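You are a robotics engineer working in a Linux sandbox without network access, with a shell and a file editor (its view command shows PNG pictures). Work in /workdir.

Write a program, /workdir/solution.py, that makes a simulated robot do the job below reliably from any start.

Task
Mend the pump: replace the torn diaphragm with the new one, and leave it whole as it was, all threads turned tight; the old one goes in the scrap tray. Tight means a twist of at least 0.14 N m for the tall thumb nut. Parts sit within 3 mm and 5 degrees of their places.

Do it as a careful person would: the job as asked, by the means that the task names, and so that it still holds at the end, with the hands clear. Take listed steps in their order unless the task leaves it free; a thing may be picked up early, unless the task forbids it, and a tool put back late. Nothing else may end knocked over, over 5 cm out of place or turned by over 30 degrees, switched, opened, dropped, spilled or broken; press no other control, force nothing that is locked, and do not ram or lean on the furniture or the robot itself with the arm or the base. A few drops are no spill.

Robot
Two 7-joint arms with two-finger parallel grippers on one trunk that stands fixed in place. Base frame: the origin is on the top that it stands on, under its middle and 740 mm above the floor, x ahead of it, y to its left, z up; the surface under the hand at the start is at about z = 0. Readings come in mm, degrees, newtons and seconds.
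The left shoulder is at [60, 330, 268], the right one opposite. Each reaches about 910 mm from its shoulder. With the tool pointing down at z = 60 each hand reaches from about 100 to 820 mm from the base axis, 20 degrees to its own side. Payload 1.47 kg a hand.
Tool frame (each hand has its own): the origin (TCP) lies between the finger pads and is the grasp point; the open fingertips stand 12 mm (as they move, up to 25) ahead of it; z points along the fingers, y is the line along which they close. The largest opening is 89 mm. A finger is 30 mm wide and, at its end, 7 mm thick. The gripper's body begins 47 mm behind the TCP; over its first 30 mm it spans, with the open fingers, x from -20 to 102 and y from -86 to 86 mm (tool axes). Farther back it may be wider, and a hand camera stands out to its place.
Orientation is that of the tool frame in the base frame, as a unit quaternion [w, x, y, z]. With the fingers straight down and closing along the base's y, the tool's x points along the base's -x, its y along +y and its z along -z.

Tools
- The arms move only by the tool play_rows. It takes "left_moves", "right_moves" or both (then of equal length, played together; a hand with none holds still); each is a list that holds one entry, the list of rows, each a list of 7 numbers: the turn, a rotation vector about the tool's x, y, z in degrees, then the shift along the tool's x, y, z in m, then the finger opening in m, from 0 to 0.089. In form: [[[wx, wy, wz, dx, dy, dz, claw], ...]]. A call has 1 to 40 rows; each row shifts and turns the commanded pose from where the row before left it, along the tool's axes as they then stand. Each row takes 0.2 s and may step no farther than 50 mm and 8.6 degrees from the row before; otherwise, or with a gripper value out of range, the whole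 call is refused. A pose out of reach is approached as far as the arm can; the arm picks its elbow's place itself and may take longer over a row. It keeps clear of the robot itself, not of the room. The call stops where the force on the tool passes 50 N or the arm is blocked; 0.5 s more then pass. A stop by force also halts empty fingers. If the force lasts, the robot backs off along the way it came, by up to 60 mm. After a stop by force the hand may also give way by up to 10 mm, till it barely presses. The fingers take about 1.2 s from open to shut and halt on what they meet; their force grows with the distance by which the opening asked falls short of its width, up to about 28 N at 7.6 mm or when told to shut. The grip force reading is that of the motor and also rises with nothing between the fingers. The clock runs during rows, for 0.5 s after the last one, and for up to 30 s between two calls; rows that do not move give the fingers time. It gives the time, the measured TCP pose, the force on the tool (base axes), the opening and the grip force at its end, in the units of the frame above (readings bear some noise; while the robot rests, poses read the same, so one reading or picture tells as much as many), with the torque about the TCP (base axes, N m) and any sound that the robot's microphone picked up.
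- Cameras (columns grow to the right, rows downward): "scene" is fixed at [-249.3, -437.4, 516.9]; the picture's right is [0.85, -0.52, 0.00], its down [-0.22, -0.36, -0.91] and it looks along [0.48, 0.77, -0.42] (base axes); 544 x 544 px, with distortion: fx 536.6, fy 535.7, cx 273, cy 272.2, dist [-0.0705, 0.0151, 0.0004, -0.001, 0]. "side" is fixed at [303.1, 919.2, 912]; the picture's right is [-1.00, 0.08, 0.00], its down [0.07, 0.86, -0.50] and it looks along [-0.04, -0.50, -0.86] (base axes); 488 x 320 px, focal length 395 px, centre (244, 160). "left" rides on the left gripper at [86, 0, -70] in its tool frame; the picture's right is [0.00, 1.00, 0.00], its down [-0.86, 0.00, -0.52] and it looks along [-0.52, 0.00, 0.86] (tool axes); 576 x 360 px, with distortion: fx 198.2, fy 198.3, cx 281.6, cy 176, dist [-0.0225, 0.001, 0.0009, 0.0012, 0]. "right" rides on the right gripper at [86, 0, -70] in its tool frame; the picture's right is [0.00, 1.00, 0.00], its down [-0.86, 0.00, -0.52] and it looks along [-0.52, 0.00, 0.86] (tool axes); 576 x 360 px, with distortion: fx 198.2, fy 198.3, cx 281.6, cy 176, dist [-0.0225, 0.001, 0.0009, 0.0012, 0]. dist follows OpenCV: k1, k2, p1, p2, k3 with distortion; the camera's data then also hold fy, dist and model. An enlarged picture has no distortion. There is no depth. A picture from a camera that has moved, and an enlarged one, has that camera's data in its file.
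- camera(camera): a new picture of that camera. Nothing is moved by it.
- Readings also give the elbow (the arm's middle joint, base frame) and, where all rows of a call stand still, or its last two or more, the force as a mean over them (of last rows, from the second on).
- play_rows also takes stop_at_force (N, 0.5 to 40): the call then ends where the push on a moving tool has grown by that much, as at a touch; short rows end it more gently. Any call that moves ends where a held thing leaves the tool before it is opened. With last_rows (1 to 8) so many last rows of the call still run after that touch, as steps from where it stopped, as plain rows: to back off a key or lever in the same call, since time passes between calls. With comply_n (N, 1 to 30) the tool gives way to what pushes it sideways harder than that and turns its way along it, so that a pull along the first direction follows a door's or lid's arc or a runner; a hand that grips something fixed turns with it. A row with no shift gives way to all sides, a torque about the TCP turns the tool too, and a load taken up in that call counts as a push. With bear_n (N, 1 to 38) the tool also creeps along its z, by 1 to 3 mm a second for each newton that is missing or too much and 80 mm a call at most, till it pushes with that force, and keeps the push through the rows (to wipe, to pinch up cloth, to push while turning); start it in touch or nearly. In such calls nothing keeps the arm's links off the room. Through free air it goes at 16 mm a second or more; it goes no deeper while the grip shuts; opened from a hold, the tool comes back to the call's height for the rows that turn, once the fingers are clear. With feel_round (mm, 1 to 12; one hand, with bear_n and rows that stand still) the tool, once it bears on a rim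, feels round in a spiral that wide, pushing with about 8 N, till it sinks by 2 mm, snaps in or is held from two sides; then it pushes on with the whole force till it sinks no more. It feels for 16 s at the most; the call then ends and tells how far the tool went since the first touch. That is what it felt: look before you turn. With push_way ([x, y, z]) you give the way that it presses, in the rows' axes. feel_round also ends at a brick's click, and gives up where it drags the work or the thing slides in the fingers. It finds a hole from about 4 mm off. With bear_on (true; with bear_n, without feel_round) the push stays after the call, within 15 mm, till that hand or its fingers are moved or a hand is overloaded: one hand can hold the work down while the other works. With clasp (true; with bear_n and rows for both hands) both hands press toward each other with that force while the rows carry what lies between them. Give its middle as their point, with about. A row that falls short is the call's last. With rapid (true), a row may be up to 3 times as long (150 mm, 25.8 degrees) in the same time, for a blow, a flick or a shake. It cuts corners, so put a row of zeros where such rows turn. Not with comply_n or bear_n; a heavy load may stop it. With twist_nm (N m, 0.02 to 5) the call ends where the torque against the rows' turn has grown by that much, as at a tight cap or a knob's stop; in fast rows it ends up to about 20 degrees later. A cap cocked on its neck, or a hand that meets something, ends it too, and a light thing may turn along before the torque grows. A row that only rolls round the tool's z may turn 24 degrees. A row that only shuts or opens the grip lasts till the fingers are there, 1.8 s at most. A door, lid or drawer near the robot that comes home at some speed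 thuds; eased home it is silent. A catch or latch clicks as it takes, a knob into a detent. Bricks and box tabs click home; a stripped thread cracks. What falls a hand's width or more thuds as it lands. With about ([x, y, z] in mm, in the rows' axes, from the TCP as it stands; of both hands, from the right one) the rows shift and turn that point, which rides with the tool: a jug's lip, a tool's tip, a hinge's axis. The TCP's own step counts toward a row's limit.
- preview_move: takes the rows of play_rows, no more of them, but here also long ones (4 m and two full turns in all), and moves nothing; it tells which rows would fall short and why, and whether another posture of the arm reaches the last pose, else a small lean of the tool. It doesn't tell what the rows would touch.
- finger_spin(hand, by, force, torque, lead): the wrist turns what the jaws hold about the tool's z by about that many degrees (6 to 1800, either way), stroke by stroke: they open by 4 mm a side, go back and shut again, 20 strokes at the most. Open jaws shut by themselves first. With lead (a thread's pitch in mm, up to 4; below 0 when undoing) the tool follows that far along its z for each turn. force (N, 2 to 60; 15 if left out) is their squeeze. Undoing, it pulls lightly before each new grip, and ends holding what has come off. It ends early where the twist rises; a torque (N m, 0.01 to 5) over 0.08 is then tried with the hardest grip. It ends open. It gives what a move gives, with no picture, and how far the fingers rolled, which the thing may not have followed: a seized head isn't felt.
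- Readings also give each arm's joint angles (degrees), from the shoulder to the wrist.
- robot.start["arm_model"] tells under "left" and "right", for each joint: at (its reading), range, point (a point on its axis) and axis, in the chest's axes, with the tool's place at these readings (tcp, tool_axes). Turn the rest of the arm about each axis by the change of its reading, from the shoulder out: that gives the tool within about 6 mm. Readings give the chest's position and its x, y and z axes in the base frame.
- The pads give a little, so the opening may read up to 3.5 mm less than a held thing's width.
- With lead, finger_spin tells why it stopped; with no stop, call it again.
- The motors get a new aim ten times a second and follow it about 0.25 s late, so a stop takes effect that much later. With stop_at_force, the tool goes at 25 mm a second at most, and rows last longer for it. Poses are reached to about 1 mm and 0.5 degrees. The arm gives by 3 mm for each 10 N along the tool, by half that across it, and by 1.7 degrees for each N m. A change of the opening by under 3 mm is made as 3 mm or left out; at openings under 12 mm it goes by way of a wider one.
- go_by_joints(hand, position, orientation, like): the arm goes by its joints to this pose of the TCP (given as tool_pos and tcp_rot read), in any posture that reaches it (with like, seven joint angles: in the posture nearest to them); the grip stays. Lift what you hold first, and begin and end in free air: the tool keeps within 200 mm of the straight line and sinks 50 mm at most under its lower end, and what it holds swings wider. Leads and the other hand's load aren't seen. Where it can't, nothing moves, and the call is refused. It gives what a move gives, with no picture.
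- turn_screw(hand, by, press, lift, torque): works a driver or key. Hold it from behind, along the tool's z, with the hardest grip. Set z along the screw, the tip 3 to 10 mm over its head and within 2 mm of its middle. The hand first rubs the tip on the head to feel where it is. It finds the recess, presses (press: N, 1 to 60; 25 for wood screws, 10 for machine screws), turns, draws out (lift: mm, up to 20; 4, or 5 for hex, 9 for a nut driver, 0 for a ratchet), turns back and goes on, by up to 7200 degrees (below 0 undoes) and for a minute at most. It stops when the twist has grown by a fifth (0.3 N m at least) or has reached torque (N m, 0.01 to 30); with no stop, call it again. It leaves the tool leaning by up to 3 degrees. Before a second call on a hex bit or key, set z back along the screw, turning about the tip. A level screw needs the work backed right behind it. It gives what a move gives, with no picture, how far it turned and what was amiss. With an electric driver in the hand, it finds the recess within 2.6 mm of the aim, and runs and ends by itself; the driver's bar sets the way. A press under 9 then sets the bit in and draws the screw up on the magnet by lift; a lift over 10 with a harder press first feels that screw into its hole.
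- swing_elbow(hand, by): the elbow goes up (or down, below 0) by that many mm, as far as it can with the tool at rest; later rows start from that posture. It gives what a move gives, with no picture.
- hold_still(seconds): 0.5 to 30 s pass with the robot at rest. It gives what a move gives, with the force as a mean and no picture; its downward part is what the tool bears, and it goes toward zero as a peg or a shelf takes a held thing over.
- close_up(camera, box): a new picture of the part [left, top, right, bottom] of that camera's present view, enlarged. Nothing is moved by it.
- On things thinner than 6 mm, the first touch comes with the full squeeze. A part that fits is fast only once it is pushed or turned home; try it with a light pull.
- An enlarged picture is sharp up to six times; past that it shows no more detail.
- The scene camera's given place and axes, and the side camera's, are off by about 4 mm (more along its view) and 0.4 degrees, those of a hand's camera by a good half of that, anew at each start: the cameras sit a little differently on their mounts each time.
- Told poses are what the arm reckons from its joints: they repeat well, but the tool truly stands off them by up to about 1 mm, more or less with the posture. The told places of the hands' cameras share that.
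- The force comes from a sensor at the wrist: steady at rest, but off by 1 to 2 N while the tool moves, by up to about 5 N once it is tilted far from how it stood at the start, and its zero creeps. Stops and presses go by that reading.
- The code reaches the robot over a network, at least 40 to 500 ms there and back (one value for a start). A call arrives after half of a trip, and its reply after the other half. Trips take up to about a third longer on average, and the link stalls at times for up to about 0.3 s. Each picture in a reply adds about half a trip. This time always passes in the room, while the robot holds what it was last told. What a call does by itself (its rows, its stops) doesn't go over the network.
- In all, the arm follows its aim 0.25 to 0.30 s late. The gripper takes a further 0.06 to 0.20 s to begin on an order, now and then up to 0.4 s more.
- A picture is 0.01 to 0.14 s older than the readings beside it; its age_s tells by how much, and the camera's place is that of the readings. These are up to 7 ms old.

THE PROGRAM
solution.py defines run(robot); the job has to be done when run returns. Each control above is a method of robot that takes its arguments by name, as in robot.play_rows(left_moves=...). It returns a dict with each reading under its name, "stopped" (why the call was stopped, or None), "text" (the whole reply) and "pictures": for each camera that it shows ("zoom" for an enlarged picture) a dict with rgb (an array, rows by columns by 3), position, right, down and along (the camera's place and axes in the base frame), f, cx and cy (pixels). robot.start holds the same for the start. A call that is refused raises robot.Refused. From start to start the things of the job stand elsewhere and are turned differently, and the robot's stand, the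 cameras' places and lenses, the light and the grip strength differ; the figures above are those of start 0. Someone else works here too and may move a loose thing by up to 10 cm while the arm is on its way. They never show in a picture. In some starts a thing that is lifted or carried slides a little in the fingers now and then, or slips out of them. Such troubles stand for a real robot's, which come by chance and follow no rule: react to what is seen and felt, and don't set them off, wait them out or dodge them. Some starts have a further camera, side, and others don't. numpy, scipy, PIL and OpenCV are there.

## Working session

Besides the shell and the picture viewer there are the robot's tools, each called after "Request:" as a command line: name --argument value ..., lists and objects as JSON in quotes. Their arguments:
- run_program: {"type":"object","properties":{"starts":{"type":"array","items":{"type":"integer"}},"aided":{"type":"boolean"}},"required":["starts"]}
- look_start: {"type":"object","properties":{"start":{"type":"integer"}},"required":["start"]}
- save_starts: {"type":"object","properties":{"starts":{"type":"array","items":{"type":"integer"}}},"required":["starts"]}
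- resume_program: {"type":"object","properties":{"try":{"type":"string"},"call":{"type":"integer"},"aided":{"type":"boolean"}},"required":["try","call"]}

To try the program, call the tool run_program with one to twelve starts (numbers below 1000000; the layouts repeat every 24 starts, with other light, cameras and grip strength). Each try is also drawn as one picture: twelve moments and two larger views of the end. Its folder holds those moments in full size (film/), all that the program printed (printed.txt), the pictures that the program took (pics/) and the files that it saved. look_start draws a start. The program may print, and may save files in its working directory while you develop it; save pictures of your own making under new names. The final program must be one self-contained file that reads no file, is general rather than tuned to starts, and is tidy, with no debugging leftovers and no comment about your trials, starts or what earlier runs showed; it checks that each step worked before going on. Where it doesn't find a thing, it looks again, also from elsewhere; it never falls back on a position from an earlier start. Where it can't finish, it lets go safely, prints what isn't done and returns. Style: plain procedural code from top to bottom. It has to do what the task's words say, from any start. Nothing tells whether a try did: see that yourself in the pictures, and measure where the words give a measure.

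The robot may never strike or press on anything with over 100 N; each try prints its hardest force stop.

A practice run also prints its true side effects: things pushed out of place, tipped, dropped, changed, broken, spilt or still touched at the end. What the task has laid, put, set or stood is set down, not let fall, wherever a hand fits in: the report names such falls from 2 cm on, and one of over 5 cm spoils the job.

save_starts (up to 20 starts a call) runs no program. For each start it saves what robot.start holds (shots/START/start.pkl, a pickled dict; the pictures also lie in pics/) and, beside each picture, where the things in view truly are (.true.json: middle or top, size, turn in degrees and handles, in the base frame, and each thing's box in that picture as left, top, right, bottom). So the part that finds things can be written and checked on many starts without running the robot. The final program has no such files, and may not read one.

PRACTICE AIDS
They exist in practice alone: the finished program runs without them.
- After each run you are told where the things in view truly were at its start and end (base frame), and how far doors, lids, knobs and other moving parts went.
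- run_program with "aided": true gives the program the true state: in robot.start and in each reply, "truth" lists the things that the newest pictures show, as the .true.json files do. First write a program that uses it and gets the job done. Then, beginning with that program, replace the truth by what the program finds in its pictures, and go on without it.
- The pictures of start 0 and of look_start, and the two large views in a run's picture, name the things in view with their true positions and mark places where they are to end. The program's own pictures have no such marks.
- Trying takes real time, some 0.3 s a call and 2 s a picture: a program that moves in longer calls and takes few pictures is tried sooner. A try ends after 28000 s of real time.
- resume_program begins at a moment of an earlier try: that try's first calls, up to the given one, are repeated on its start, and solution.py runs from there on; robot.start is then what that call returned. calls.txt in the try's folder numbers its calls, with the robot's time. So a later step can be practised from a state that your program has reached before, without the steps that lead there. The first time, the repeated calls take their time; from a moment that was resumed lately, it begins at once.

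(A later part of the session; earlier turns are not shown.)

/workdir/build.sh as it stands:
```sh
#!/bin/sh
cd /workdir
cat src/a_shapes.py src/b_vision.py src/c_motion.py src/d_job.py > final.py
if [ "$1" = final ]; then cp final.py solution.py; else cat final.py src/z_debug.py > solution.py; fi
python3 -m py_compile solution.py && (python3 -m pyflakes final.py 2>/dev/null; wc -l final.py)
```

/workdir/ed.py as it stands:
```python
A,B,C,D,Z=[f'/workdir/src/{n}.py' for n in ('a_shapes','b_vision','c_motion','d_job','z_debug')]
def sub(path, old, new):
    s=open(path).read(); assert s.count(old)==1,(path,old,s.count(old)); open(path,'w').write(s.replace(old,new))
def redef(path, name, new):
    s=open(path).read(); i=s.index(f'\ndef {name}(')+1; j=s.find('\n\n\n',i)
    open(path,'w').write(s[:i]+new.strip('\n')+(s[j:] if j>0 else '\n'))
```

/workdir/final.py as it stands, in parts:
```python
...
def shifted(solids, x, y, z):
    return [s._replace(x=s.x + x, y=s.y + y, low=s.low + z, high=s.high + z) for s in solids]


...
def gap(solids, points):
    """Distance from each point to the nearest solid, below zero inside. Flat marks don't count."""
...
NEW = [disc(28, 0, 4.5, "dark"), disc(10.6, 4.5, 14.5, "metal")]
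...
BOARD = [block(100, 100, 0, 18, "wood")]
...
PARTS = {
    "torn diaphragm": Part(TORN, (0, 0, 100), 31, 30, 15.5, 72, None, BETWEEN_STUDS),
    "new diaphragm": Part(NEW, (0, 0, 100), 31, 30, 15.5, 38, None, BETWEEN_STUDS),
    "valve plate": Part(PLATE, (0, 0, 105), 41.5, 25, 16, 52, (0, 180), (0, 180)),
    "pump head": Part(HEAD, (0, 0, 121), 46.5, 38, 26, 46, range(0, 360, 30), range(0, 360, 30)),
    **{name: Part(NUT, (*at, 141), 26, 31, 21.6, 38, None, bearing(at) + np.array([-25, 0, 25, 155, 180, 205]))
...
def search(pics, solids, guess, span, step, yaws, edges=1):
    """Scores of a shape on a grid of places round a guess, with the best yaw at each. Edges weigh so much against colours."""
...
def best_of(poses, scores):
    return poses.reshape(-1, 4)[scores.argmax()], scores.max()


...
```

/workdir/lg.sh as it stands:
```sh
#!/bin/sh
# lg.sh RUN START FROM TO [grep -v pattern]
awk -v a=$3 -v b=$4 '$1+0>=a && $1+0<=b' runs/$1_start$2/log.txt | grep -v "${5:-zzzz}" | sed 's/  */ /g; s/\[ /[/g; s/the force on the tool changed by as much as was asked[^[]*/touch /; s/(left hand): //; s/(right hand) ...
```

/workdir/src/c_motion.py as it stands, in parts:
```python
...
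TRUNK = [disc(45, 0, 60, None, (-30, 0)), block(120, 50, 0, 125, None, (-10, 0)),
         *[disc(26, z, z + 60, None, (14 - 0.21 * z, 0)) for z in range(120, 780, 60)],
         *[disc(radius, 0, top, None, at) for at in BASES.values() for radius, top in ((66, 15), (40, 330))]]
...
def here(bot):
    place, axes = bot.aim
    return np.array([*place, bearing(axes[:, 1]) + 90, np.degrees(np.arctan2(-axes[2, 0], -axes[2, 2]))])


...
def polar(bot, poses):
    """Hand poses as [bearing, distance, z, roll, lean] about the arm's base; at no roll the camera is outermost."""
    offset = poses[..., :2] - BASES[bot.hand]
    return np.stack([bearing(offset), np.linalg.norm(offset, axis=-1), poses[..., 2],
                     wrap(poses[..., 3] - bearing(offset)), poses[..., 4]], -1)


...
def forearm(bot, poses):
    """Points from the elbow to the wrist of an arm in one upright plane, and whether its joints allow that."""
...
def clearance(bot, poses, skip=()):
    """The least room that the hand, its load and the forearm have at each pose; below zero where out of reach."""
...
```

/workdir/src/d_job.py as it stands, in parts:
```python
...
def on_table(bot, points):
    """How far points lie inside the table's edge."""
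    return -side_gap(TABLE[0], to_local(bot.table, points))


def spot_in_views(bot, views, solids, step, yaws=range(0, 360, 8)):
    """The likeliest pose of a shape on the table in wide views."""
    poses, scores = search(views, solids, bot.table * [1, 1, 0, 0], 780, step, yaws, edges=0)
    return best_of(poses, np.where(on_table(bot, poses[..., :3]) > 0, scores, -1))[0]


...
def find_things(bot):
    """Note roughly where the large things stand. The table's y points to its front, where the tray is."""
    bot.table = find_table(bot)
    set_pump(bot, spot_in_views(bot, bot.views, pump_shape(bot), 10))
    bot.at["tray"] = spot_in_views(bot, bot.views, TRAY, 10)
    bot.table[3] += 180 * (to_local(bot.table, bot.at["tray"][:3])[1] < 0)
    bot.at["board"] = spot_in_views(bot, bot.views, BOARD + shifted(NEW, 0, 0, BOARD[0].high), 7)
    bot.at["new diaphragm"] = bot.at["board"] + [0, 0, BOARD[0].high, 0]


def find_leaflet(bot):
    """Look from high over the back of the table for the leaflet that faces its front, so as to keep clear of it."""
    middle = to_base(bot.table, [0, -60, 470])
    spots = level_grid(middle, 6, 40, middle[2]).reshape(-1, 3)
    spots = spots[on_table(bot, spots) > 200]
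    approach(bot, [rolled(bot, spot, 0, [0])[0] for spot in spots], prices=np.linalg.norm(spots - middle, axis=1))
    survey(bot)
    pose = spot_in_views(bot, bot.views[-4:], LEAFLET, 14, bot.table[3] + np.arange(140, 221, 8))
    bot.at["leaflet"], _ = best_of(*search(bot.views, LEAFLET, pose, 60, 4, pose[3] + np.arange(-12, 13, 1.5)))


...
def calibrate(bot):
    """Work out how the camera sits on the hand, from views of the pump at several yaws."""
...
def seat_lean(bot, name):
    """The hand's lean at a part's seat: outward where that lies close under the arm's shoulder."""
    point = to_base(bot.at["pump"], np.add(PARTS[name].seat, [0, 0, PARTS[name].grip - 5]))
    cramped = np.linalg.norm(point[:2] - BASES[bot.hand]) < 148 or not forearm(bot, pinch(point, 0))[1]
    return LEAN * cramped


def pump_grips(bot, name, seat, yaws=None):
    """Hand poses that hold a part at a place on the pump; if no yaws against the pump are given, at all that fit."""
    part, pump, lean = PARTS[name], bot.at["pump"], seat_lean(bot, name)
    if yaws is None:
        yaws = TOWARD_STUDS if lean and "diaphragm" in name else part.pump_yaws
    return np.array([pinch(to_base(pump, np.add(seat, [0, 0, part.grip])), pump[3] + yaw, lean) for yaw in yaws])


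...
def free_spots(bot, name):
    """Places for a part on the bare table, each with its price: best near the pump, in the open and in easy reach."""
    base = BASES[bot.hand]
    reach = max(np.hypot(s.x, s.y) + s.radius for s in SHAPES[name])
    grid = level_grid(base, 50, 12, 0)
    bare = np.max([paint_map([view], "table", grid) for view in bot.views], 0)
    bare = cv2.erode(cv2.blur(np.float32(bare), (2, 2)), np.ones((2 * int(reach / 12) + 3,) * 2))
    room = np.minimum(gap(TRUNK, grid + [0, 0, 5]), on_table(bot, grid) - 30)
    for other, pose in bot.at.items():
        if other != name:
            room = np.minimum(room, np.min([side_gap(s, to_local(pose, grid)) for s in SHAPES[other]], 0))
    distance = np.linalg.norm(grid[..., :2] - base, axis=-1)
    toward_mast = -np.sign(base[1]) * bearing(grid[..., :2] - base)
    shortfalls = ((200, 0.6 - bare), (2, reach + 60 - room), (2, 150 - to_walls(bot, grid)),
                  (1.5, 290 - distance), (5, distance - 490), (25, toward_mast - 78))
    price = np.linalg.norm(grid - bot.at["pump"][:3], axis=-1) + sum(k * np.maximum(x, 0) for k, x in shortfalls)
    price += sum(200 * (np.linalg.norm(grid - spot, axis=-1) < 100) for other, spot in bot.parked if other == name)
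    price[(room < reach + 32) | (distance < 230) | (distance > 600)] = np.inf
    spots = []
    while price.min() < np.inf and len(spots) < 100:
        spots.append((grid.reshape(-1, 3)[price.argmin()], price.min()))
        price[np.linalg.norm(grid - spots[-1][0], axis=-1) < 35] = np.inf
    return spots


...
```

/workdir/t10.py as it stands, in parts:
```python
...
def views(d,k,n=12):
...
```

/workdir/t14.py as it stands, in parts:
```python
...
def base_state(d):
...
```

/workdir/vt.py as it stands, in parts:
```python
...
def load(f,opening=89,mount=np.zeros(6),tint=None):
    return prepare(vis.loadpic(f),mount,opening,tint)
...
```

```bash
cd /workdir && python3 - <<'EOF'
exec(open('/workdir/ed.py').read())
sub(D,'''    """The likeliest pose of a shape on the table in wide views."""
    poses, scores = search(views, solids, bot.table * [1, 1, 0, 0], 780, step, yaws, edges=0)
    return best_of(poses, np.where(on_table(bot, poses[..., :3]) > 0, scores, -1))[0]
''','''    """The likeliest pose of a shape on the table, clear of the robot, in wide views."""
    poses, scores = search(views, solids, bot.table * [1, 1, 0, 0], 780, step, yaws, edges=0)
    possible = (on_table(bot, poses[..., :3]) > 0) & (gap(TRUNK, poses[..., :3]) > 35)
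    return best_of(poses, np.where(possible, scores, -1))[0]
''')
sub(D,'''    bot.at["board"] = spot_in_views(bot, bot.views, BOARD + shifted(NEW, 0, 0, BOARD[0].high), 7)
    bot.at["new diaphragm"] = bot.at["board"] + [0, 0, BOARD[0].high, 0]
''','')
sub(D,'''    find_leaflet(bot)
    calibrate(bot)
''','''    find_leaflet(bot)
    bot.at["board"] = spot_in_views(bot, bot.views, BOARD + shifted(NEW, 0, 0, BOARD[0].high), 7)
    bot.at["new diaphragm"] = bot.at["board"] + [0, 0, BOARD[0].high, 0]
    calibrate(bot)
''')
sub(D,'(1.5, 290 - distance)','(3, 290 - distance)')
EOF
python3 t14.py | cut -c1-150; W=190 ./lg.sh 028 2475 0 2100 "refine\|lower\|pic call\|locate\|STRAIGHT\|PREVIEW\|touch\|TURNED" | grep -v "SHORT" | head -150 | tail -100 | cut -c1-130
```

```text
0 left pump [ 14. 206.] [[-17, 288, 177], [32, 296, 199], [45, 288, 198], [17, 490, 315], [-71, 292, 351]]
1 left pump [-59. 300.] [[-69, 437, 150], [-59, 463, 162], [-46, 450, 171], [42, 289, 479], [-36, 490, 298]]
2 left pump [ -0. 197.] [[-35, 293, 220], [-51, 324, 250], [-66, 290, 273], [81, 292, 341], [-65, 397, 383]]
3 left pump [-60. 149.] [[-71, 292, 149], [-55, 293, 186], [-78, 355, 238], [12, 294, 284], [-10, 353, 324]]
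4 left pump [ -7. 261.] [[4, 385, 147], [16, 387, 183], [-5, 398, 216], [11, 501, 375], [-73, 288, 325]]
5 right pump [ 71. 305.] [[48, 289, 222], [39, 247, 350], [84, 447, 376], [-95, 289, 600], [-117, 365, 691]]
6 left pump [-65. 247.] [[-32, 296, 176], [-77, 381, 187], [-75, 460, 223], [-2, 324, 304], [24, 290, 400]]
7 right pump [ 52. 315.] [[61, 451, 150], [73, 364, 150], [71, 444, 191], [86, 469, 505], [-76, 297, 549]]
8 left pump [-83. 258.] [[-74, 387, 147], [-63, 338, 166], [-50, 315, 186], [-78, 504, 355], [-24, 290, 316]]
9 left pump [-47. 211.] [[-75, 335, 180], [0, 336, 247], [12, 294, 266], [13, 419, 402], [-1, 480, 458]]
10 left pump [-65. 333.] [[-63, 483, 150], [-51, 461, 158], [-73, 490, 168], [42, 289, 509], [-11, 245, 459]]
11 left pump [-49. 236.] [[-77, 332, 166], [-63, 349, 200], [-73, 402, 217], [18, 315, 311], [-77, 492, 358]]
12 left pump [ -7. 272.] [[11, 391, 153], [0, 420, 162], [9, 474, 222], [-62, 231, 458], [1, 540, 573]]
13 left pump [ -6. 213.] [[13, 320, 144], [-38, 290, 157], [2, 372, 166], [-66, 290, 263], [28, 354, 263]]
14 left pump [-69. 318.] [[-54, 430, 146], [-46, 382, 167], [-65, 489, 172], [-41, 493, 329], [-55, 526, 461]]
15 right pump [ 67. 269.] [[66, 408, 143], [77, 431, 172], [58, 383, 216], [-114, 290, 558], [86, 493, 515]]
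16 right pump [ 68. 256.] [[67, 403, 148], [59, 393, 199], [77, 370, 199], [-99, 292, 544], [-128, 334, 597]]
17 left pump [-34. 198.] [[-63, 295, 157], [-49, 332, 156], [-20, 319, 166], [-74, 425, 301], [27, 322, 283]]
18 left pump [-33. 158.] [[-21, 296, 182], [-66, 290, 185], [-45, 288, 213], [14, 396, 311], [1, 492, 424]]
19 left pump [-81. 203.] [[-52, 290, 162], [-73, 326, 198], [-35, 293, 212], [-5, 289, 315], [-2, 456, 480]]
20 left pump [-24. 166.] [[-48, 289, 156], [-35, 293, 193], [-66, 290, 198], [3, 445, 307], [16, 349, 319]]
21 right pump [ 73. 279.] [[66, 408, 152], [77, 443, 166], [56, 406, 184], [-109, 292, 570], [87, 493, 526]]
22 left pump [-53. 156.] [[-60, 290, 144], [-76, 297, 167], [-45, 288, 189], [12, 344, 310], [-79, 391, 364]]
23 left pump [ 17. 159.] [[35, 293, 150], [-19, 292, 188], [25, 344, 204], [13, 469, 315], [-37, 240, 394]]
 491.1 unscrew -> None 
 491.1 > pick_up third nut
 494.1 approach <(6, 5)> 30 [312.06 260.35 209.38 44.21 92.56 141.51] False -> [102.46 212.81 174.89 312.02 12. ] 
 501.8 pick_up -> True 
 501.8 > park
 506.0 approach <(1510, 5)> 30 -> [113.08 41.07 27.55 -64.84 12. ] 
 509.6 STOP row 10 touch [112.8 41.2 27.9] F [0.6 -0.2 0.9] T 0.0 w 21.7
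 512.1 park -> None 
 512.1 take_off -> None cpu1.7
 512.1 > take_off pump head
 512.1 > pick_up pump head
 519.2 approach <(12, 5)> 70 <(12,)> False -> [134.96 201.59 167.93 302.3 0. ] 
 527.1 pick_up -> True 
 527.1 > park
 535.3 approach <(470, 5)> 30 -> [338.76 393.88 46.5 27.91 0. ] cpu1.5
 538.9 STOP row 10 touch [340.1 393.8 47.2] F [0.2 0.2 -2.5] T 0.0 w 25.7
 541.6 park -> None cpu1.7
 541.6 take_off -> None cpu2.1
 541.6 > take_off valve plate
 541.6 > pick_up valve plate
 551.3 approach <(2, 5)> 70 [0. 0.] False -> [134.76 201.88 147. 362.38 0. ] 
 560.9 LOST valve plate [134.6 201.3 190. ]
 560.9 STOP row 5 the held thing left the tool; the commanded pose is now the [134.6 201.3 190. ] F [-0.2 0.3 0.1] T -0.01 w 0.0
 560.9 pick_up -> False 
 560.9 > look_for valve plate
 563.3 approach -> [96.82 215.41 230.82 340. 0. ] 
 563.3 see_on_pump valve plate -> True 
 563.3 look_for -> True 
 563.3 > pick_up valve plate
 567.1 approach <(2, 5)> 70 [0. 0.] False -> [134.41 201.73 147.32 362.21 0. ] 
 575.2 pick_up -> True 
 575.2 > park
 582.2 approach <(540, 5)> 30 -> [410.36 262.03 41.5 64.02 0. ] cpu1.3
 585.5 STOP row 9 touch [410.3 262.2 42.6] F [0. -0.2 -2.9] T 0.0 w 16.1
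 588.2 park -> None cpu1.5
 588.2 take_off -> None cpu2.6
 588.2 > scrap torn diaphragm
 588.2 > pick_up torn diaphragm
 597.9 approach <(3, 5)> 70 [54.7 183.66 298.5 ] False -> [134.52 197.04 133.6 271.92 12. ] 
 605.8 pick_up -> True 
 621.3 approach 55 <(756,)> -> [432.73 646.62 36.55 10.64 12. ] cpu3.1
 625.5 STOP row 10 touch [433.6 646.4 37.6] F [-0.1 -0.3 1.4] T 0.0 w 15.2
 628.2 scrap -> None cpu4.6
 628.2 > put_on new diaphragm
 628.2 > pick_up new diaphragm
 645.0 approach <(96, 5)> 55 <(96,)> False -> [-142.31 105.21 50.55 555. 12. ] cpu2.4
 654.8 pick_up -> True cpu2.5
 654.8 > insert
 662.1 approach <(3, 5)> 71.50 [54.43 183.97 298.21] -> [134.92 196.36 133.46 272.06 12. ] cpu1.3
 667.9 STOP row 18 touch [135.1 194.9 132.6] F [0. 0. 1.5] T 0.01 w 14.9
 670.8 insert -> None cpu1.4
 670.8 put_on -> None cpu3.9
 670.8 > put_on valve plate
 670.8 > pick_up valve plate
 679.7 approach <(8, 5)> 55 <(8,)> False -> [409.84 263.86 41.5 -115.8 0. ] 
 686.3 pick_up -> True 
 686.3 > insert
 688.5 LOST valve plate [374. 233.3 113.6]
 688.5 STOP row 5 the held thing left the tool; the commanded pose is now the [374. 233.3 113.6] F [-0.4 -0.2 -0.5] T -0.01 w 0.0
 688.5 approach [[134.52 201.38 147.02 182.06 0. ]] 68.50 [0.] -> None 
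 688.5 insert -> None 
 688.5 > look_for valve plate
 690.4 approach -> [394. 267.94 180. 240. 0. ] 
 690.4 look_for -> True 
 690.4 > pick_up valve plate
 699.5 approach <(8, 5)> 55 <(8,)> False -> [371.06 231.99 41.5 55.81 0. ] 
 699.5 > look_for valve plate
 702.1 approach -> [340.42 206.28 180. 40. 0. ] 
 702.1 look_for -> True 
 705.8 approach <(8, 5)> 55 <(8,)> False -> [436.5 274.33 41.5 54.48 0. ] 
 712.2 pick_up -> True cpu1.8
 712.2 > insert
 719.0 approach [[134.52 201.38 147.02 362.06 0. ]] 68.50 [0.] -> [134.52 201.38 147.02 362.06 0. ] cpu1.2
 719.0 held_offset -> [-0.34 0.98 -2.92 -0.14 0. ] 
 722.1 STOP row 3 touch [140. 201.4 208.4] F [0. 0.3 -1.9] T 0.0 w 16.1
 723.4 STOP row 3 touch [141. 201.3 207.2] F [0.1 -0.1 -2.5] T 0.0 w 16.1
 724.9 STOP row 4 touch [140.6 201.3 205. ] F [0.4 0.1 -2.5] T 0.0 w 16.4
 730.5 STOP row 2 it sank and bears again, or is held from two sides; the comm [140.7 201.1 180.8] F [0.9 0.2 -2.8] T -0.01 w 16.1
 732.0 insert -> None cpu1.5
 732.0 > park
 738.5 approach <(550, 5)> 30 -> [86.51 -121.66 41.5 -11.64 0. ] 
 741.6 STOP row 8 touch [86.2 -122.6 49.5] F [-0.4 0.1 -2.2] T -0.01 w 16.1
 744.1 park -> None cpu1.2
 744.1 > pick_up valve plate
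 748.7 approach <(8, 5)> 55 <(8,)> False -> [91.95 -123.17 43.05 -11.95 12. ] 
 752.7 STOP row 9 touch [91.6 -123.6 43.7] F [0.1 0.2 0.8] T 0.0 w 25.7
 755.3 pick_up -> True 
 755.3 > insert
 761.4 approach [[139.5 202.48 148.6 361.63 12. ]] 68.50 [119.38] -> [139.5 202.48 148.6 361.63 12. ] 
 761.4 held_offset -> [0.62 0.7 0.08 -0. 0. ] 
 764.3 STOP row 3 touch [132.9 201.6 206.9] F [0.1 0.3 -2.8] T 0.01 w 16.1
 765.5 STOP row 3 touch [133.3 201.1 206.3] F [0.1 0.2 -2.9] T 0.0 w 16.1
 767.0 STOP row 4 touch [133.4 201.6 205. ] F [-0.1 -0.3 -2.7] T 0.01 w 16.4
 768.0 insert -> None cpu1.1
 768.0 > park
 778.6 approach <(570, 5)> 30 -> [483.81 351.06 43.05 77.19 12. ] cpu1.3
 782.1 STOP row 10 touch [484.1 350.8 45.6] F [-0.3 0.4 -3.1] T 0.03 w 16.1
 784.8 park -> None cpu1.5
 784.8 > pick_up valve plate
 789.4 approach <(8, 5)> 55 <(8,)> False -> [482.38 347.73 41.5 77.07 0. ] 
```

```bash
cd /workdir && W=200 ./lg.sh 028 2475 712 770 "zzz" | grep -v "STRAIGHT\|PREVIEW" | cut -c1-190 | head -60; grep SHORT runs/028_start2475/log.txt | awk '{print $1}' | tr '\n' ' '; grep -o "('vacuum pu[^)]*)" runs/028_start2475/log.txt | tr '\n' ' '
```

```text
 712.2 pick_up -> True cpu1.8
 712.2 > insert
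 719.0 approach [[134.52 201.38 147.02 362.06 0. ]] 68.50 [0.] -> [134.52 201.38 147.02 362.06 0. ] cpu1.2
 719.0 pic call 359 at [134.6 201.6 215.8] roll 62 elb -103 TRUTH [('valve pla', [135.0, 202.0, 184.0], -178.0, 1)]
 719.0 refine [134.52 201.38 0.52 182.06] -> ([134.51 202.34 0.55 181.63], 0.82) 
 719.0 pic call 360 at [134.6 201.6 215.8] roll 62 elb -103
 719.0 refine [134.6 201.6 174.3 -177.89] -> ([134.28 202.56 171.43 -178.05], 0.87) 
 719.0 refine [134.6 201.6 170.3 -177.89] -> ([134.26 202.56 171.39 -178.07], 0.87) 
 719.0 refine [134.6 201.6 166.3 -177.89] -> ([134.26 202.58 171.38 -178.03], 0.90) 
 719.0 held_offset -> [-0.34 0.98 -2.92 -0.14 0. ] 
 722.1 STOP row 3 touch [140. 201.4 208.4] F [0. 0.3 -1.9] T 0.0 w 16.1
 722.1 lower [139.84 201.51 148.52 361.77 12. ] 4 -> 208.40 
 723.4 STOP row 3 touch [141. 201.3 207.2] F [0.1 -0.1 -2.5] T 0.0 w 16.1
 723.4 lower [139.84 201.51 148.52 361.77 12. ] 8 -> 207.20 
 724.9 STOP row 4 touch [140.6 201.3 205. ] F [0.4 0.1 -2.5] T 0.0 w 16.4
 724.9 lower [139.84 201.51 148.52 361.77 12. ] 12 -> 205.00 
 730.5 STOP row 2 it sank and bears again, or is held from two sides; the comm [140.7 201.1 180.8] F [0.9 0.2 -2.8] T -0.01 w 16.1
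 732.0 insert -> None cpu1.5
 732.0 > park
 738.5 approach <(550, 5)> 30 -> [86.51 -121.66 41.5 -11.64 0. ] 
 741.6 STOP row 8 touch [86.2 -122.6 49.5] F [-0.4 0.1 -2.2] T -0.01 w 16.1
 741.6 lower [86.51 -121.66 31.5 -11.64 0. ] -> 49.50 
 744.1 pic call 373 at [86.5 -122.1 104.3] roll 75 elb 23 TRUTH [('valve pla', [88.0, -123.0, 14.0], 168.0, 0)]
 744.1 locate [86.51 -121.66 0. -191.64] 12 20 -> ([87.07 -122.14 0.8 -191.95], 0.71) 
 744.1 park -> None cpu1.2
 744.1 > pick_up valve plate
 748.7 approach <(8, 5)> 55 <(8,)> False -> [91.95 -123.17 43.05 -11.95 12. ] 
 748.7 pic call 378 at [91.3 -122.7 98.2] roll 74 elb 11
 748.7 locate [87.07 -122.14 0. -191.95] 12 20 -> ([87.05 -122.51 0.81 -192.02], 0.56) 
 752.7 STOP row 9 touch [91.6 -123.6 43.7] F [0.1 0.2 0.8] T 0.0 w 25.7
 752.7 lower [91.93 -123.55 43.05 -12.02 12. ] 5 -> 43.70 
 755.3 pick_up -> True 
 755.3 > insert
 761.4 approach [[139.5 202.48 148.6 361.63 12. ]] 68.50 [119.38] -> [139.5 202.48 148.6 361.63 12. ] 
 761.4 pic call 385 at [138.2 202.6 217.9] roll 60 elb 7 TRUTH [('valve pla', [134.0, 202.0, 187.0], -178.0, 0)]
 761.4 refine [134.51 202.34 0.55 181.63] -> ([134.71 202.19 0.91 181.73], 0.83) 
 761.4 pic call 386 at [138.2 202.6 217.9] roll 60 elb 7
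 761.4 refine [133.21 202.45 174.85 -178.33] -> ([133.83 203.15 174.93 -178.33], 0.91) 
 761.4 refine [133.21 202.45 170.85 -178.33] -> ([133.83 203.16 174.93 -178.37], 0.91) 
 761.4 refine [133.21 202.45 166.85 -178.33] -> ([131.35 202.65 167.07 -177.62], 0.28) 
 761.4 held_offset -> [0.62 0.7 0.08 -0. 0. ] 
 764.3 STOP row 3 touch [132.9 201.6 206.9] F [0.1 0.3 -2.8] T 0.01 w 16.1
 764.3 lower [134.08 201.49 144.33 361.73 0. ] 4 -> 206.90 
 765.5 STOP row 3 touch [133.3 201.1 206.3] F [0.1 0.2 -2.9] T 0.0 w 16.1
 765.5 lower [134.08 201.49 144.33 361.73 0. ] 8 -> 206.30 
 767.0 STOP row 4 touch [133.4 201.6 205. ] F [-0.1 -0.3 -2.7] T 0.01 w 16.4
 767.0 lower [134.08 201.49 144.33 361.73 0. ] 12 -> 205.00 
 768.0 insert -> None cpu1.1
 768.0 > park
1179.1 1216.0 1253.7 1294.3 1415.7 1453.9 1480.9 1489.2 1497.8 1517.9 1526.3 1534.8 1542.7 1550.8 1558.8 1567.3 1572.9 1580.2 1596.9 1604.8 1618.5 1626.6 1634.9 1655.2 1669.0 1688.8 1708.8 1716.6 1736.2 1744.4 1752.7 1760.5 1768.5 1925.0 ('vacuum pu', [196.0, 204.0, 78.0], -177.0, 0) ('vacuum pu', [196.0, 203.0, 78.0], -178.0, 0) ('vacuum pu', [191.0, 205.0, 78.0], -178.0, 0) ('vacuum pu', [187.0, 209.0, 78.0], -178.0, 0) ('vacuum pu', [186.0, 210.0, 78.0], -178.0, 0) 
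```

```bash
cd /workdir && W=200 ./lg.sh 028 2475 1140 1530 "pic call\|refine\|lower" | grep -v "STRAIGHT" | cut -c1-190 | head -70; W=200 ./lg.sh 028 2475 1760 1800 "pic call\|refine\|lower" | head -8 | cut -c1-190
```

```text
1141.2 approach <(6, 5)> 41.00 [308.67 256.94 205.99 47.22 95.54 144.49] -> [97.46 215.66 175.15 311.75 12. ] 
1141.2 held_offset -> [0.06 0.14 -0.6 0. 0. ] 
1144.9 STOP row 5 touch [98.2 215.7 182.6] F [0.3 0.2 0.3] T 0.01 w 21.1
1166.0 insert -> None 
1166.0 > fasten third nut
1170.3 approach <(21, 5)> 24 <(21,)> False -> [94.41 219.21 186.92 -72.75 12. ] 
1170.3 locate [130.44 203.77 0.42 181.8 ] 15 10 -> ([126.82 208.35 0.46 181.36], 0.48) 
1174.3 PREVIEW 10 row 9.. (row 9: the arm would meet the robot's body; short by 0.0 mm and 6.0 degrees; no clear posture reaches the last pose from here; it does with t
1174.3 PREVIEW 10 row 9.. (row 9: the arm would meet the robot's body; short by 0.0 mm and 7.0 degrees; no clear posture reaches the last pose from here; it does with t
1176.3 straddle third nut -1 -> (-80, 40.00) cpu1.4
1179.1 SHORT [91.7 223.7 187.3] time: 1179.1 left_tool_pos: [91.7, 223.7, 187.3] left_tcp_rot: [-0.074, 0.704, -0.703, -0.073] left_ft_force: [2.9, 1.0, 0.3] left_torque: [-0.04, 0.1, 0.0] l
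1213.0 tighten -80 -> False 
1216.0 SHORT [91.5 224.9 186.6] time: 1216.0 left_tool_pos: [91.5, 224.9, 186.6] left_tcp_rot: [-0.075, 0.704, -0.702, -0.074] left_ft_force: [4.2, 1.6, 0.5] left_torque: [0.05, -0.11, 0.04]
1249.7 tighten -80 -> False 
1253.7 SHORT [91.7 224.2 186.6] time: 1253.7 left_tool_pos: [91.7, 224.2, 186.6] left_tcp_rot: [0.083, -0.655, 0.747, 0.071] left_ft_force: [7.1, 6.2, 2.1] left_torque: [0.08, -0.15, 0.04] l
1289.3 tighten -80 -> False 
1294.3 SHORT [91.6 225.3 186.4] time: 1294.3 left_tool_pos: [91.6, 225.3, 186.4] left_tcp_rot: [0.08, -0.655, 0.748, 0.067] left_ft_force: [9.7, 7.2, 1.9] left_torque: [0.23, -0.09, 0.05] le
1329.2 tighten -80 -> False 
1415.7 SHORT [90.8 223.8 183.1] time: 1415.7 left_tool_pos: [90.8, 223.8, 183.1] left_tcp_rot: [0.079, -0.627, 0.772, 0.066] left_ft_force: [8.8, 5.7, 2.2] left_torque: [0.21, -0.13, 0.0] le
1450.4 tighten -80 -> False 
1453.9 SHORT [90.6 223.5 183. ] time: 1453.9 left_tool_pos: [90.6, 223.5, 183.0] left_tcp_rot: [0.079, -0.648, 0.754, 0.069] left_ft_force: [6.8, 5.4, 1.3] left_torque: [0.08, -0.14, 0.03] l
1463.7 STOP row 13 the torque grew by the amount asked; the commanded pose is [89.5 224. 182.5] F [0.9 1.1 0.6] T -0.14 w 21.1
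1466.5 tighten -80 -> True 
1466.5 TURNED -3.93 dev 3.3 J [56. -75. 4. 170. 8. 96. 23.]
1469.0 > unscrew third nut
1470.2 approach <(21, 5)> 24 <(21,)> False -> [90.91 224.07 180.97 -73.73 12. ] 
1473.2 PREVIEW 10 row 9.. (row 9: the arm would meet the robot's body; short by 0.0 mm and 6.0 degrees; no clear posture reaches the last pose from here; it does with t
1473.2 PREVIEW 10 row 9.. (row 9: the arm would meet the robot's body; short by 0.0 mm and 8.0 degrees; no clear posture reaches the last pose from here; it does with t
1475.4 straddle third nut 1 -> (80, -40.00) 
1480.9 SHORT [89.2 222.6 181.1] time: 1480.9 left_tool_pos: [89.2, 222.6, 181.1] left_tcp_rot: [0.08, -0.647, 0.755, 0.07] left_ft_force: [0.5, -0.1, 0.2] left_torque: [0.03, 0.08, 0.01] lef
1489.2 SHORT [90. 223.4 181.4] time: 1489.2 left_tool_pos: [90.0, 223.4, 181.4] left_tcp_rot: [0.077, -0.648, 0.755, 0.068] left_ft_force: [0.4, -0.2, 0.2] left_torque: [0.05, 0.07, 0.0] lef
1497.8 SHORT [89. 223. 181.2] time: 1497.8 left_tool_pos: [89.0, 223.0, 181.2] left_tcp_rot: [0.083, -0.624, 0.775, 0.065] left_ft_force: [0.2, -0.3, 0.2] left_torque: [0.08, 0.03, 0.0] left
1517.9 SHORT [89.4 222.5 181.5] time: 1517.9 left_tool_pos: [89.4, 222.5, 181.5] left_tcp_rot: [0.084, -0.622, 0.775, 0.067] left_ft_force: [0.1, -0.3, 0.0] left_torque: [0.06, 0.03, 0.0] le
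1526.3 SHORT [90.1 223.4 182.2] time: 1526.3 left_tool_pos: [90.1, 223.4, 182.2] left_tcp_rot: [0.081, -0.621, 0.777, 0.067] left_ft_force: [0.2, -0.4, 0.2] left_torque: [0.07, 0.05, 0.02] l
1760.5 SHORT [89.2 222.6 185.5] time: 1760.5 left_tool_pos: [89.2, 222.6, 185.5] left_tcp_rot: [0.081, -0.624, 0.775, 0.064] left_ft_force: [0.7, 0.1, -0.2] left_torque: [0.01, 0.11, 0.01] l
1768.5 SHORT [89.3 223.1 185.3] time: 1768.5 left_tool_pos: [89.3, 223.1, 185.3] left_tcp_rot: [0.084, -0.621, 0.777, 0.064] left_ft_force: [0.8, -0.1, -0.1] left_torque: [0.04, 0.11, 0.02] 
```

```bash
cd /workdir && grep -n "vacuum pu" runs/028_start2475/log.txt | sed 's/  */ /g' | cut -c1-220; W=200 ./lg.sh 028 2475 1085 1171 "zzz" | grep -v "STRAIGHT" | cut -c1-190 | head -60
```

```text
2: 2.5 pic call 3 at [331.8 448. 470.1] roll 135 elb -1 TRUTH [('vacuum pu', [196.0, 204.0, 78.0], -177.0, 0), ('new diaph', [-137.0, 106.0, 25.0], -118.0, 0), ('valve pla', [136.0, 201.0, 119.0], -177.0, 0), ('pump head
66: 194.8 pic call 110 at [136.4 162.7 203.2] roll 3 elb 75 TRUTH [('vacuum pu', [196.0, 203.0, 78.0], -178.0, 0), ('valve pla', [136.0, 201.0, 119.0], -178.0, 0), ('pump head', [128.0, 200.0, 139.0], -178.0, 0), ('tall 
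330: 830.1 pic call 436 at [278.7 514.6 97.6] roll 45 elb 29 TRUTH [('vacuum pu', [191.0, 205.0, 78.0], -178.0, 0), ('new diaph', [131.0, 203.0, 107.0], -41.0, 0), ('valve pla', [280.0, 516.0, 14.0], -95.0, 0)]
477:1170.3 pic call 599 at [ 94.7 218.9 211. ] roll -0 elb 28 TRUTH [('vacuum pu', [187.0, 209.0, 78.0], -178.0, 0), ('new diaph', [127.0, 207.0, 107.0], -41.0, 0), ('valve pla', [127.0, 208.0, 119.0], -179.0, 0), ('pump
501:1470.2 pic call 690 at [ 90.5 223.8 205. ] roll -0 elb -12 TRUTH [('vacuum pu', [186.0, 210.0, 78.0], -178.0, 0), ('new diaph', [126.0, 207.0, 107.0], -40.0, 0), ('valve pla', [126.0, 208.0, 119.0], -178.0, 0), ('pum
1109.1 STOP row 4 the torque grew by the amount asked; the commanded pose is n [165.6 220.8 180.8] F [-1.4 -1.4 0.4] T -0.09 w 22.0
1114.1 STOP row 5 the torque grew by the amount asked; the commanded pose is n [166.3 222.3 181.2] F [1.3 1.1 0.3] T -0.03 w 22.0
1116.2 tighten -240 -> True 
1116.2 TURNED -6.1 dev 1.1 J [7. -87. 29. 171. 29. 95. 85.]
1119.6 fasten -> None 
1119.6 put_on -> None cpu1.4
1119.6 > put_on third nut
1119.6 > pick_up third nut
1127.3 approach <(96, 5)> 55 <(96,)> False -> [114.64 47.66 27.55 15. 12. ] 
1130.0 pic call 581 at [114.4 47.6 82.4] roll 94 elb 9 TRUTH [('tall thum', [166.0, 221.0, 154.0], -25.0, 0)]
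1130.0 refine [109.82 46.37 0. 0. ] -> ([109.6 45.71 0. 0. ], 0.99) 
1130.0 locate_nut [109.82 46.37 0. 0. ] 12 -> ([109.6 45.71 0. 0. ], 0.90, 0) 
1133.6 lower [114.42 47.01 27.55 15. 12. ] 5 -> 27.60 
1136.5 pick_up -> True 
1136.5 > insert
1141.2 approach <(6, 5)> 41.00 [308.67 256.94 205.99 47.22 95.54 144.49] -> [97.46 215.66 175.15 311.75 12. ] 
1141.2 pic call 588 at [98.3 215. 216.2] roll 24 elb 74 TRUTH [('tall thum', [96.0, 218.0, 200.0], -62.0, 1)]
1141.2 refine [130.15 203.9 0.6 181.75] -> ([130.44 203.77 0.42 181.8 ], 0.82) 
1141.2 pic call 589 at [98.3 215. 216.2] roll 24 elb 74
1141.2 refine [94.98 218.72 188.65 -63.27] -> ([95.03 218.86 188.04 -63.27], 0.97) 
1141.2 refine [94.98 218.72 184.65 -63.27] -> ([94.95 218.73 183.65 -63.27], 0.48) 
1141.2 refine [94.98 218.72 180.65 -63.27] -> ([95.08 218.88 179.87 -63.27], 0.47) 
1141.2 refine [94.98 218.72 176.65 -63.27] -> ([95.11 218.82 178.68 -63.27], 0.45) 
1141.2 refine [94.98 218.72 172.65 -63.27] -> ([94.95 218.72 175.72 -63.27], 0.44) 
1141.2 refine [94.98 218.72 168.65 -63.27] -> ([95.04 218.79 167.65 -63.27], 0.40) 
1141.2 held_offset -> [0.06 0.14 -0.6 0. 0. ] 
1144.9 STOP row 5 touch [98.2 215.7 182.6] F [0.3 0.2 0.3] T 0.01 w 21.1
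1144.9 lower [97.68 215.35 172.58 311.8 12. ] 4 -> 182.60 
1166.0 insert -> None 
1166.0 > fasten third nut
1170.3 approach <(21, 5)> 24 <(21,)> False -> [94.41 219.21 186.92 -72.75 12. ] 
1170.3 pic call 599 at [94.7 218.9 211. ] roll -0 elb 28 TRUTH [('vacuum pu', [187.0, 209.0, 78.0], -178.0, 0), ('new diaph', [127.0, 207.0, 107.0], -41.0, 0), ('valve pla', [127.0, 208.0, 1
1170.3 refine [130.44 203.77 0.42 181.8 ] -> ([129.99 203.39 0.33 181.7 ], 0.38) 
1170.3 locate [130.44 203.77 0.42 181.8 ] 15 10 -> ([126.82 208.35 0.46 181.36], 0.48) 
1170.3 refine [126.82 208.35 0.46 181.36] -> ([126.82 208.34 0.47 181.35], 0.83) 
```

```bash
cd /workdir && python3 - <<'EOF'
exec(open('/workdir/ed.py').read())
sub(D,'''    part, pump, lean = PARTS[name], bot.at["pump"], seat_lean(bot, name)
''','''    part, pump, lean = PARTS[name], bot.at["pump"], bot.held_lean if bot.held else seat_lean(bot, name)
''')
EOF
grep -n "blocked\|passed its" -B6 -A8 runs/028_start2483/log.txt | sed 's/  */ /g' | cut -c1-220 | head -30
```

```text
358- 900.9 approach <(8, 5)> 55 <(8,)> False -> [397.92 317.94 27.55 10. 12. ] 
359- 900.9 pic call 461 at [397.5 317.4 82.3] roll 12 elb 1
360- 900.9 locate_nut [393. 317.08 0. 10. ] 12 -> ([392. 317.08 0. 10. ], 0.89, 76) 
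361- 904.7 lower [396.92 317.94 27.55 10. 12. ] 5 -> 27.40 
362- 907.7 pick_up -> True 
363- 907.7 > park
364: 919.9 STOP row 27 (left hand): the arm was blocked; the commanded pose is now the measured [ 131.4 -168. 59.5] F [ 0.2 -2.4 0.2] T 0.01 w 21.3
365- 923.0 SHORT [ 140.5 -162.3 47.9] time: 923.0 left_tool_pos: [140.5, -162.3, 47.9] left_tcp_rot: [0.14, 0.744, -0.631, 0.168] left_ft_force: [-0.4, -1.2, -0.2] left_torque: [0.12, -0.05, 0.03] left_gripper_width: 21.
366- 931.8 STRAIGHT -28 -> [ 47. -42. -0. 172. -1. 25. 1.]
367- 939.5 approach <(2679, 5)> 30 -> [469.81 410.13 22.93 11.06 -59. ] cpu3.6
368- 942.8 STOP row 8 (left hand): the force on the tool changed by as much as was asked; the c [469.3 410.7 31.2] F [1.6 1.4 2.2] T -0.16 w 21.3
369- 942.8 lower [469.81 410.13 12.93 11.06 -59. ] -> 31.20 
370- 946.4 pic call 484 at [469.6 410.8 85.8] roll 0 elb 11 TRUTH [('tall thum', [481.0, 413.0, 13.0], -93.0, 0)]
371- 946.4 refine [481. 412.08 0. 0. ] -> ([481.85 412.4 0. 0. ], 0.90) 
372- 946.4 locate_nut [490. 414.08 0. 11.06] 30 -> ([481.85 412.4 0. 0. ], 0.74, 0) 
```

```bash
cd /workdir && cat > t15.py <<'EOF'
exec(open('t14.py').read().rsplit('if __name'+'__',1)[0])
d='runs/028_start2483'
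bot=base_state(d)
M=pickle.load(open(d+'/meta.pkl','rb')); m=[m for m in M if m['time']<=910][-1]
bot.at=dict(m['at']); bot.fitted=m['fitted']; print(bot.at)
q=[0.14, 0.744, -0.631, 0.168]
bot.aim=np.array([140.5,-162.3,47.9]),Rotation.from_quat(np.roll(q,-1)).as_matrix()
h=here(bot); print(h, polar(bot,h)); bot.opening=21
for lean in (h[4],-40,-50,-64):
    p=h.copy(); p[4]=lean; print(lean, clearance(bot,p[None]), forearm(bot,p)[0][[0,-1]].ravel(), forearm(bot,p)[1])
EOF
python3 t15.py; sed -n 365p runs/028_start2483/log.txt | cut -c1-400; awk '$0 ~ / 9[012][0-9]\./' runs/028_start2483/calls.txt | cut -c1-150 | head -20
```

```text
{'pump': array([214. , 150.1,   0.6, 220. ]), 'torn diaphragm': array([474.6, 607.2,   4. , -58.3]), 'valve plate': array([214. , 150.1, 105.6, 220. ]), 'pump head': array([214. , 150.1, 121.6, 220. ]), 'first nut': array([239.2, 120. , 141.6, 220. ]), 'second nut': array([230.6, 185.6, 141.6, 220. ]), 'third nut': array([393. , 317.1,   0. ,  10. ]), 'tray': array([ 477.3,  604.6,    0. , -126.7]), 'board': array([-112.,  114.,    0.,  120.]), 'new diaphragm': array([214. , 150.1, 100.6, 220. ]), 'leaflet': array([458.,  86.,   0., 233.])}
[ 140.5 -162.3   47.9  -80.6  -25.3] [-80.7 498.8  47.9   0.2 -25.3]
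-25.269173810749656 [54.7] [ 81.6 197.2 533.9 112.2   9.5 238.8] True
-40 [36.2] [ 85.9 170.1 518.1 105.1  51.8 188.3] True
-50 [18.9] [ 91.2 137.4 493.3 101.7  72.6 148.4] True
-64 [9.5] [ 98.9  89.  438.9  98.8  89.6  87.9] True
 923.0        SHORT [ 140.5 -162.3   47.9] time: 923.0 left_tool_pos: [140.5, -162.3, 47.9] left_tcp_rot: [0.14, 0.744, -0.631, 0.168] left_ft_force: [-0.4, -1.2, -0.2] left_torque: [0.12, -0.05, 0.03] left_gripper_width: 21.3 left_grasp_force
460 900.9 s play_rows
461 901.1 s close_up
462 902.2 s play_rows
463 904.7 s play_rows
464 906.2 s play_rows
465 907.7 s play_rows
466 909.2 s preview_move
467 912.6 s play_rows
468 913.4 s preview_move
469 919.9 s play_rows
470 921.1 s play_rows
471 923.0 s play_rows
472 924.0 s preview_move
473 929.2 s play_rows
```

```bash
cd /workdir && ./build.sh && python3 -c "import ast;ast.parse(open('solution.py').read())" && rm -rf src_v6 && cp -r src src_v6
```

```text
1546 final.py
```

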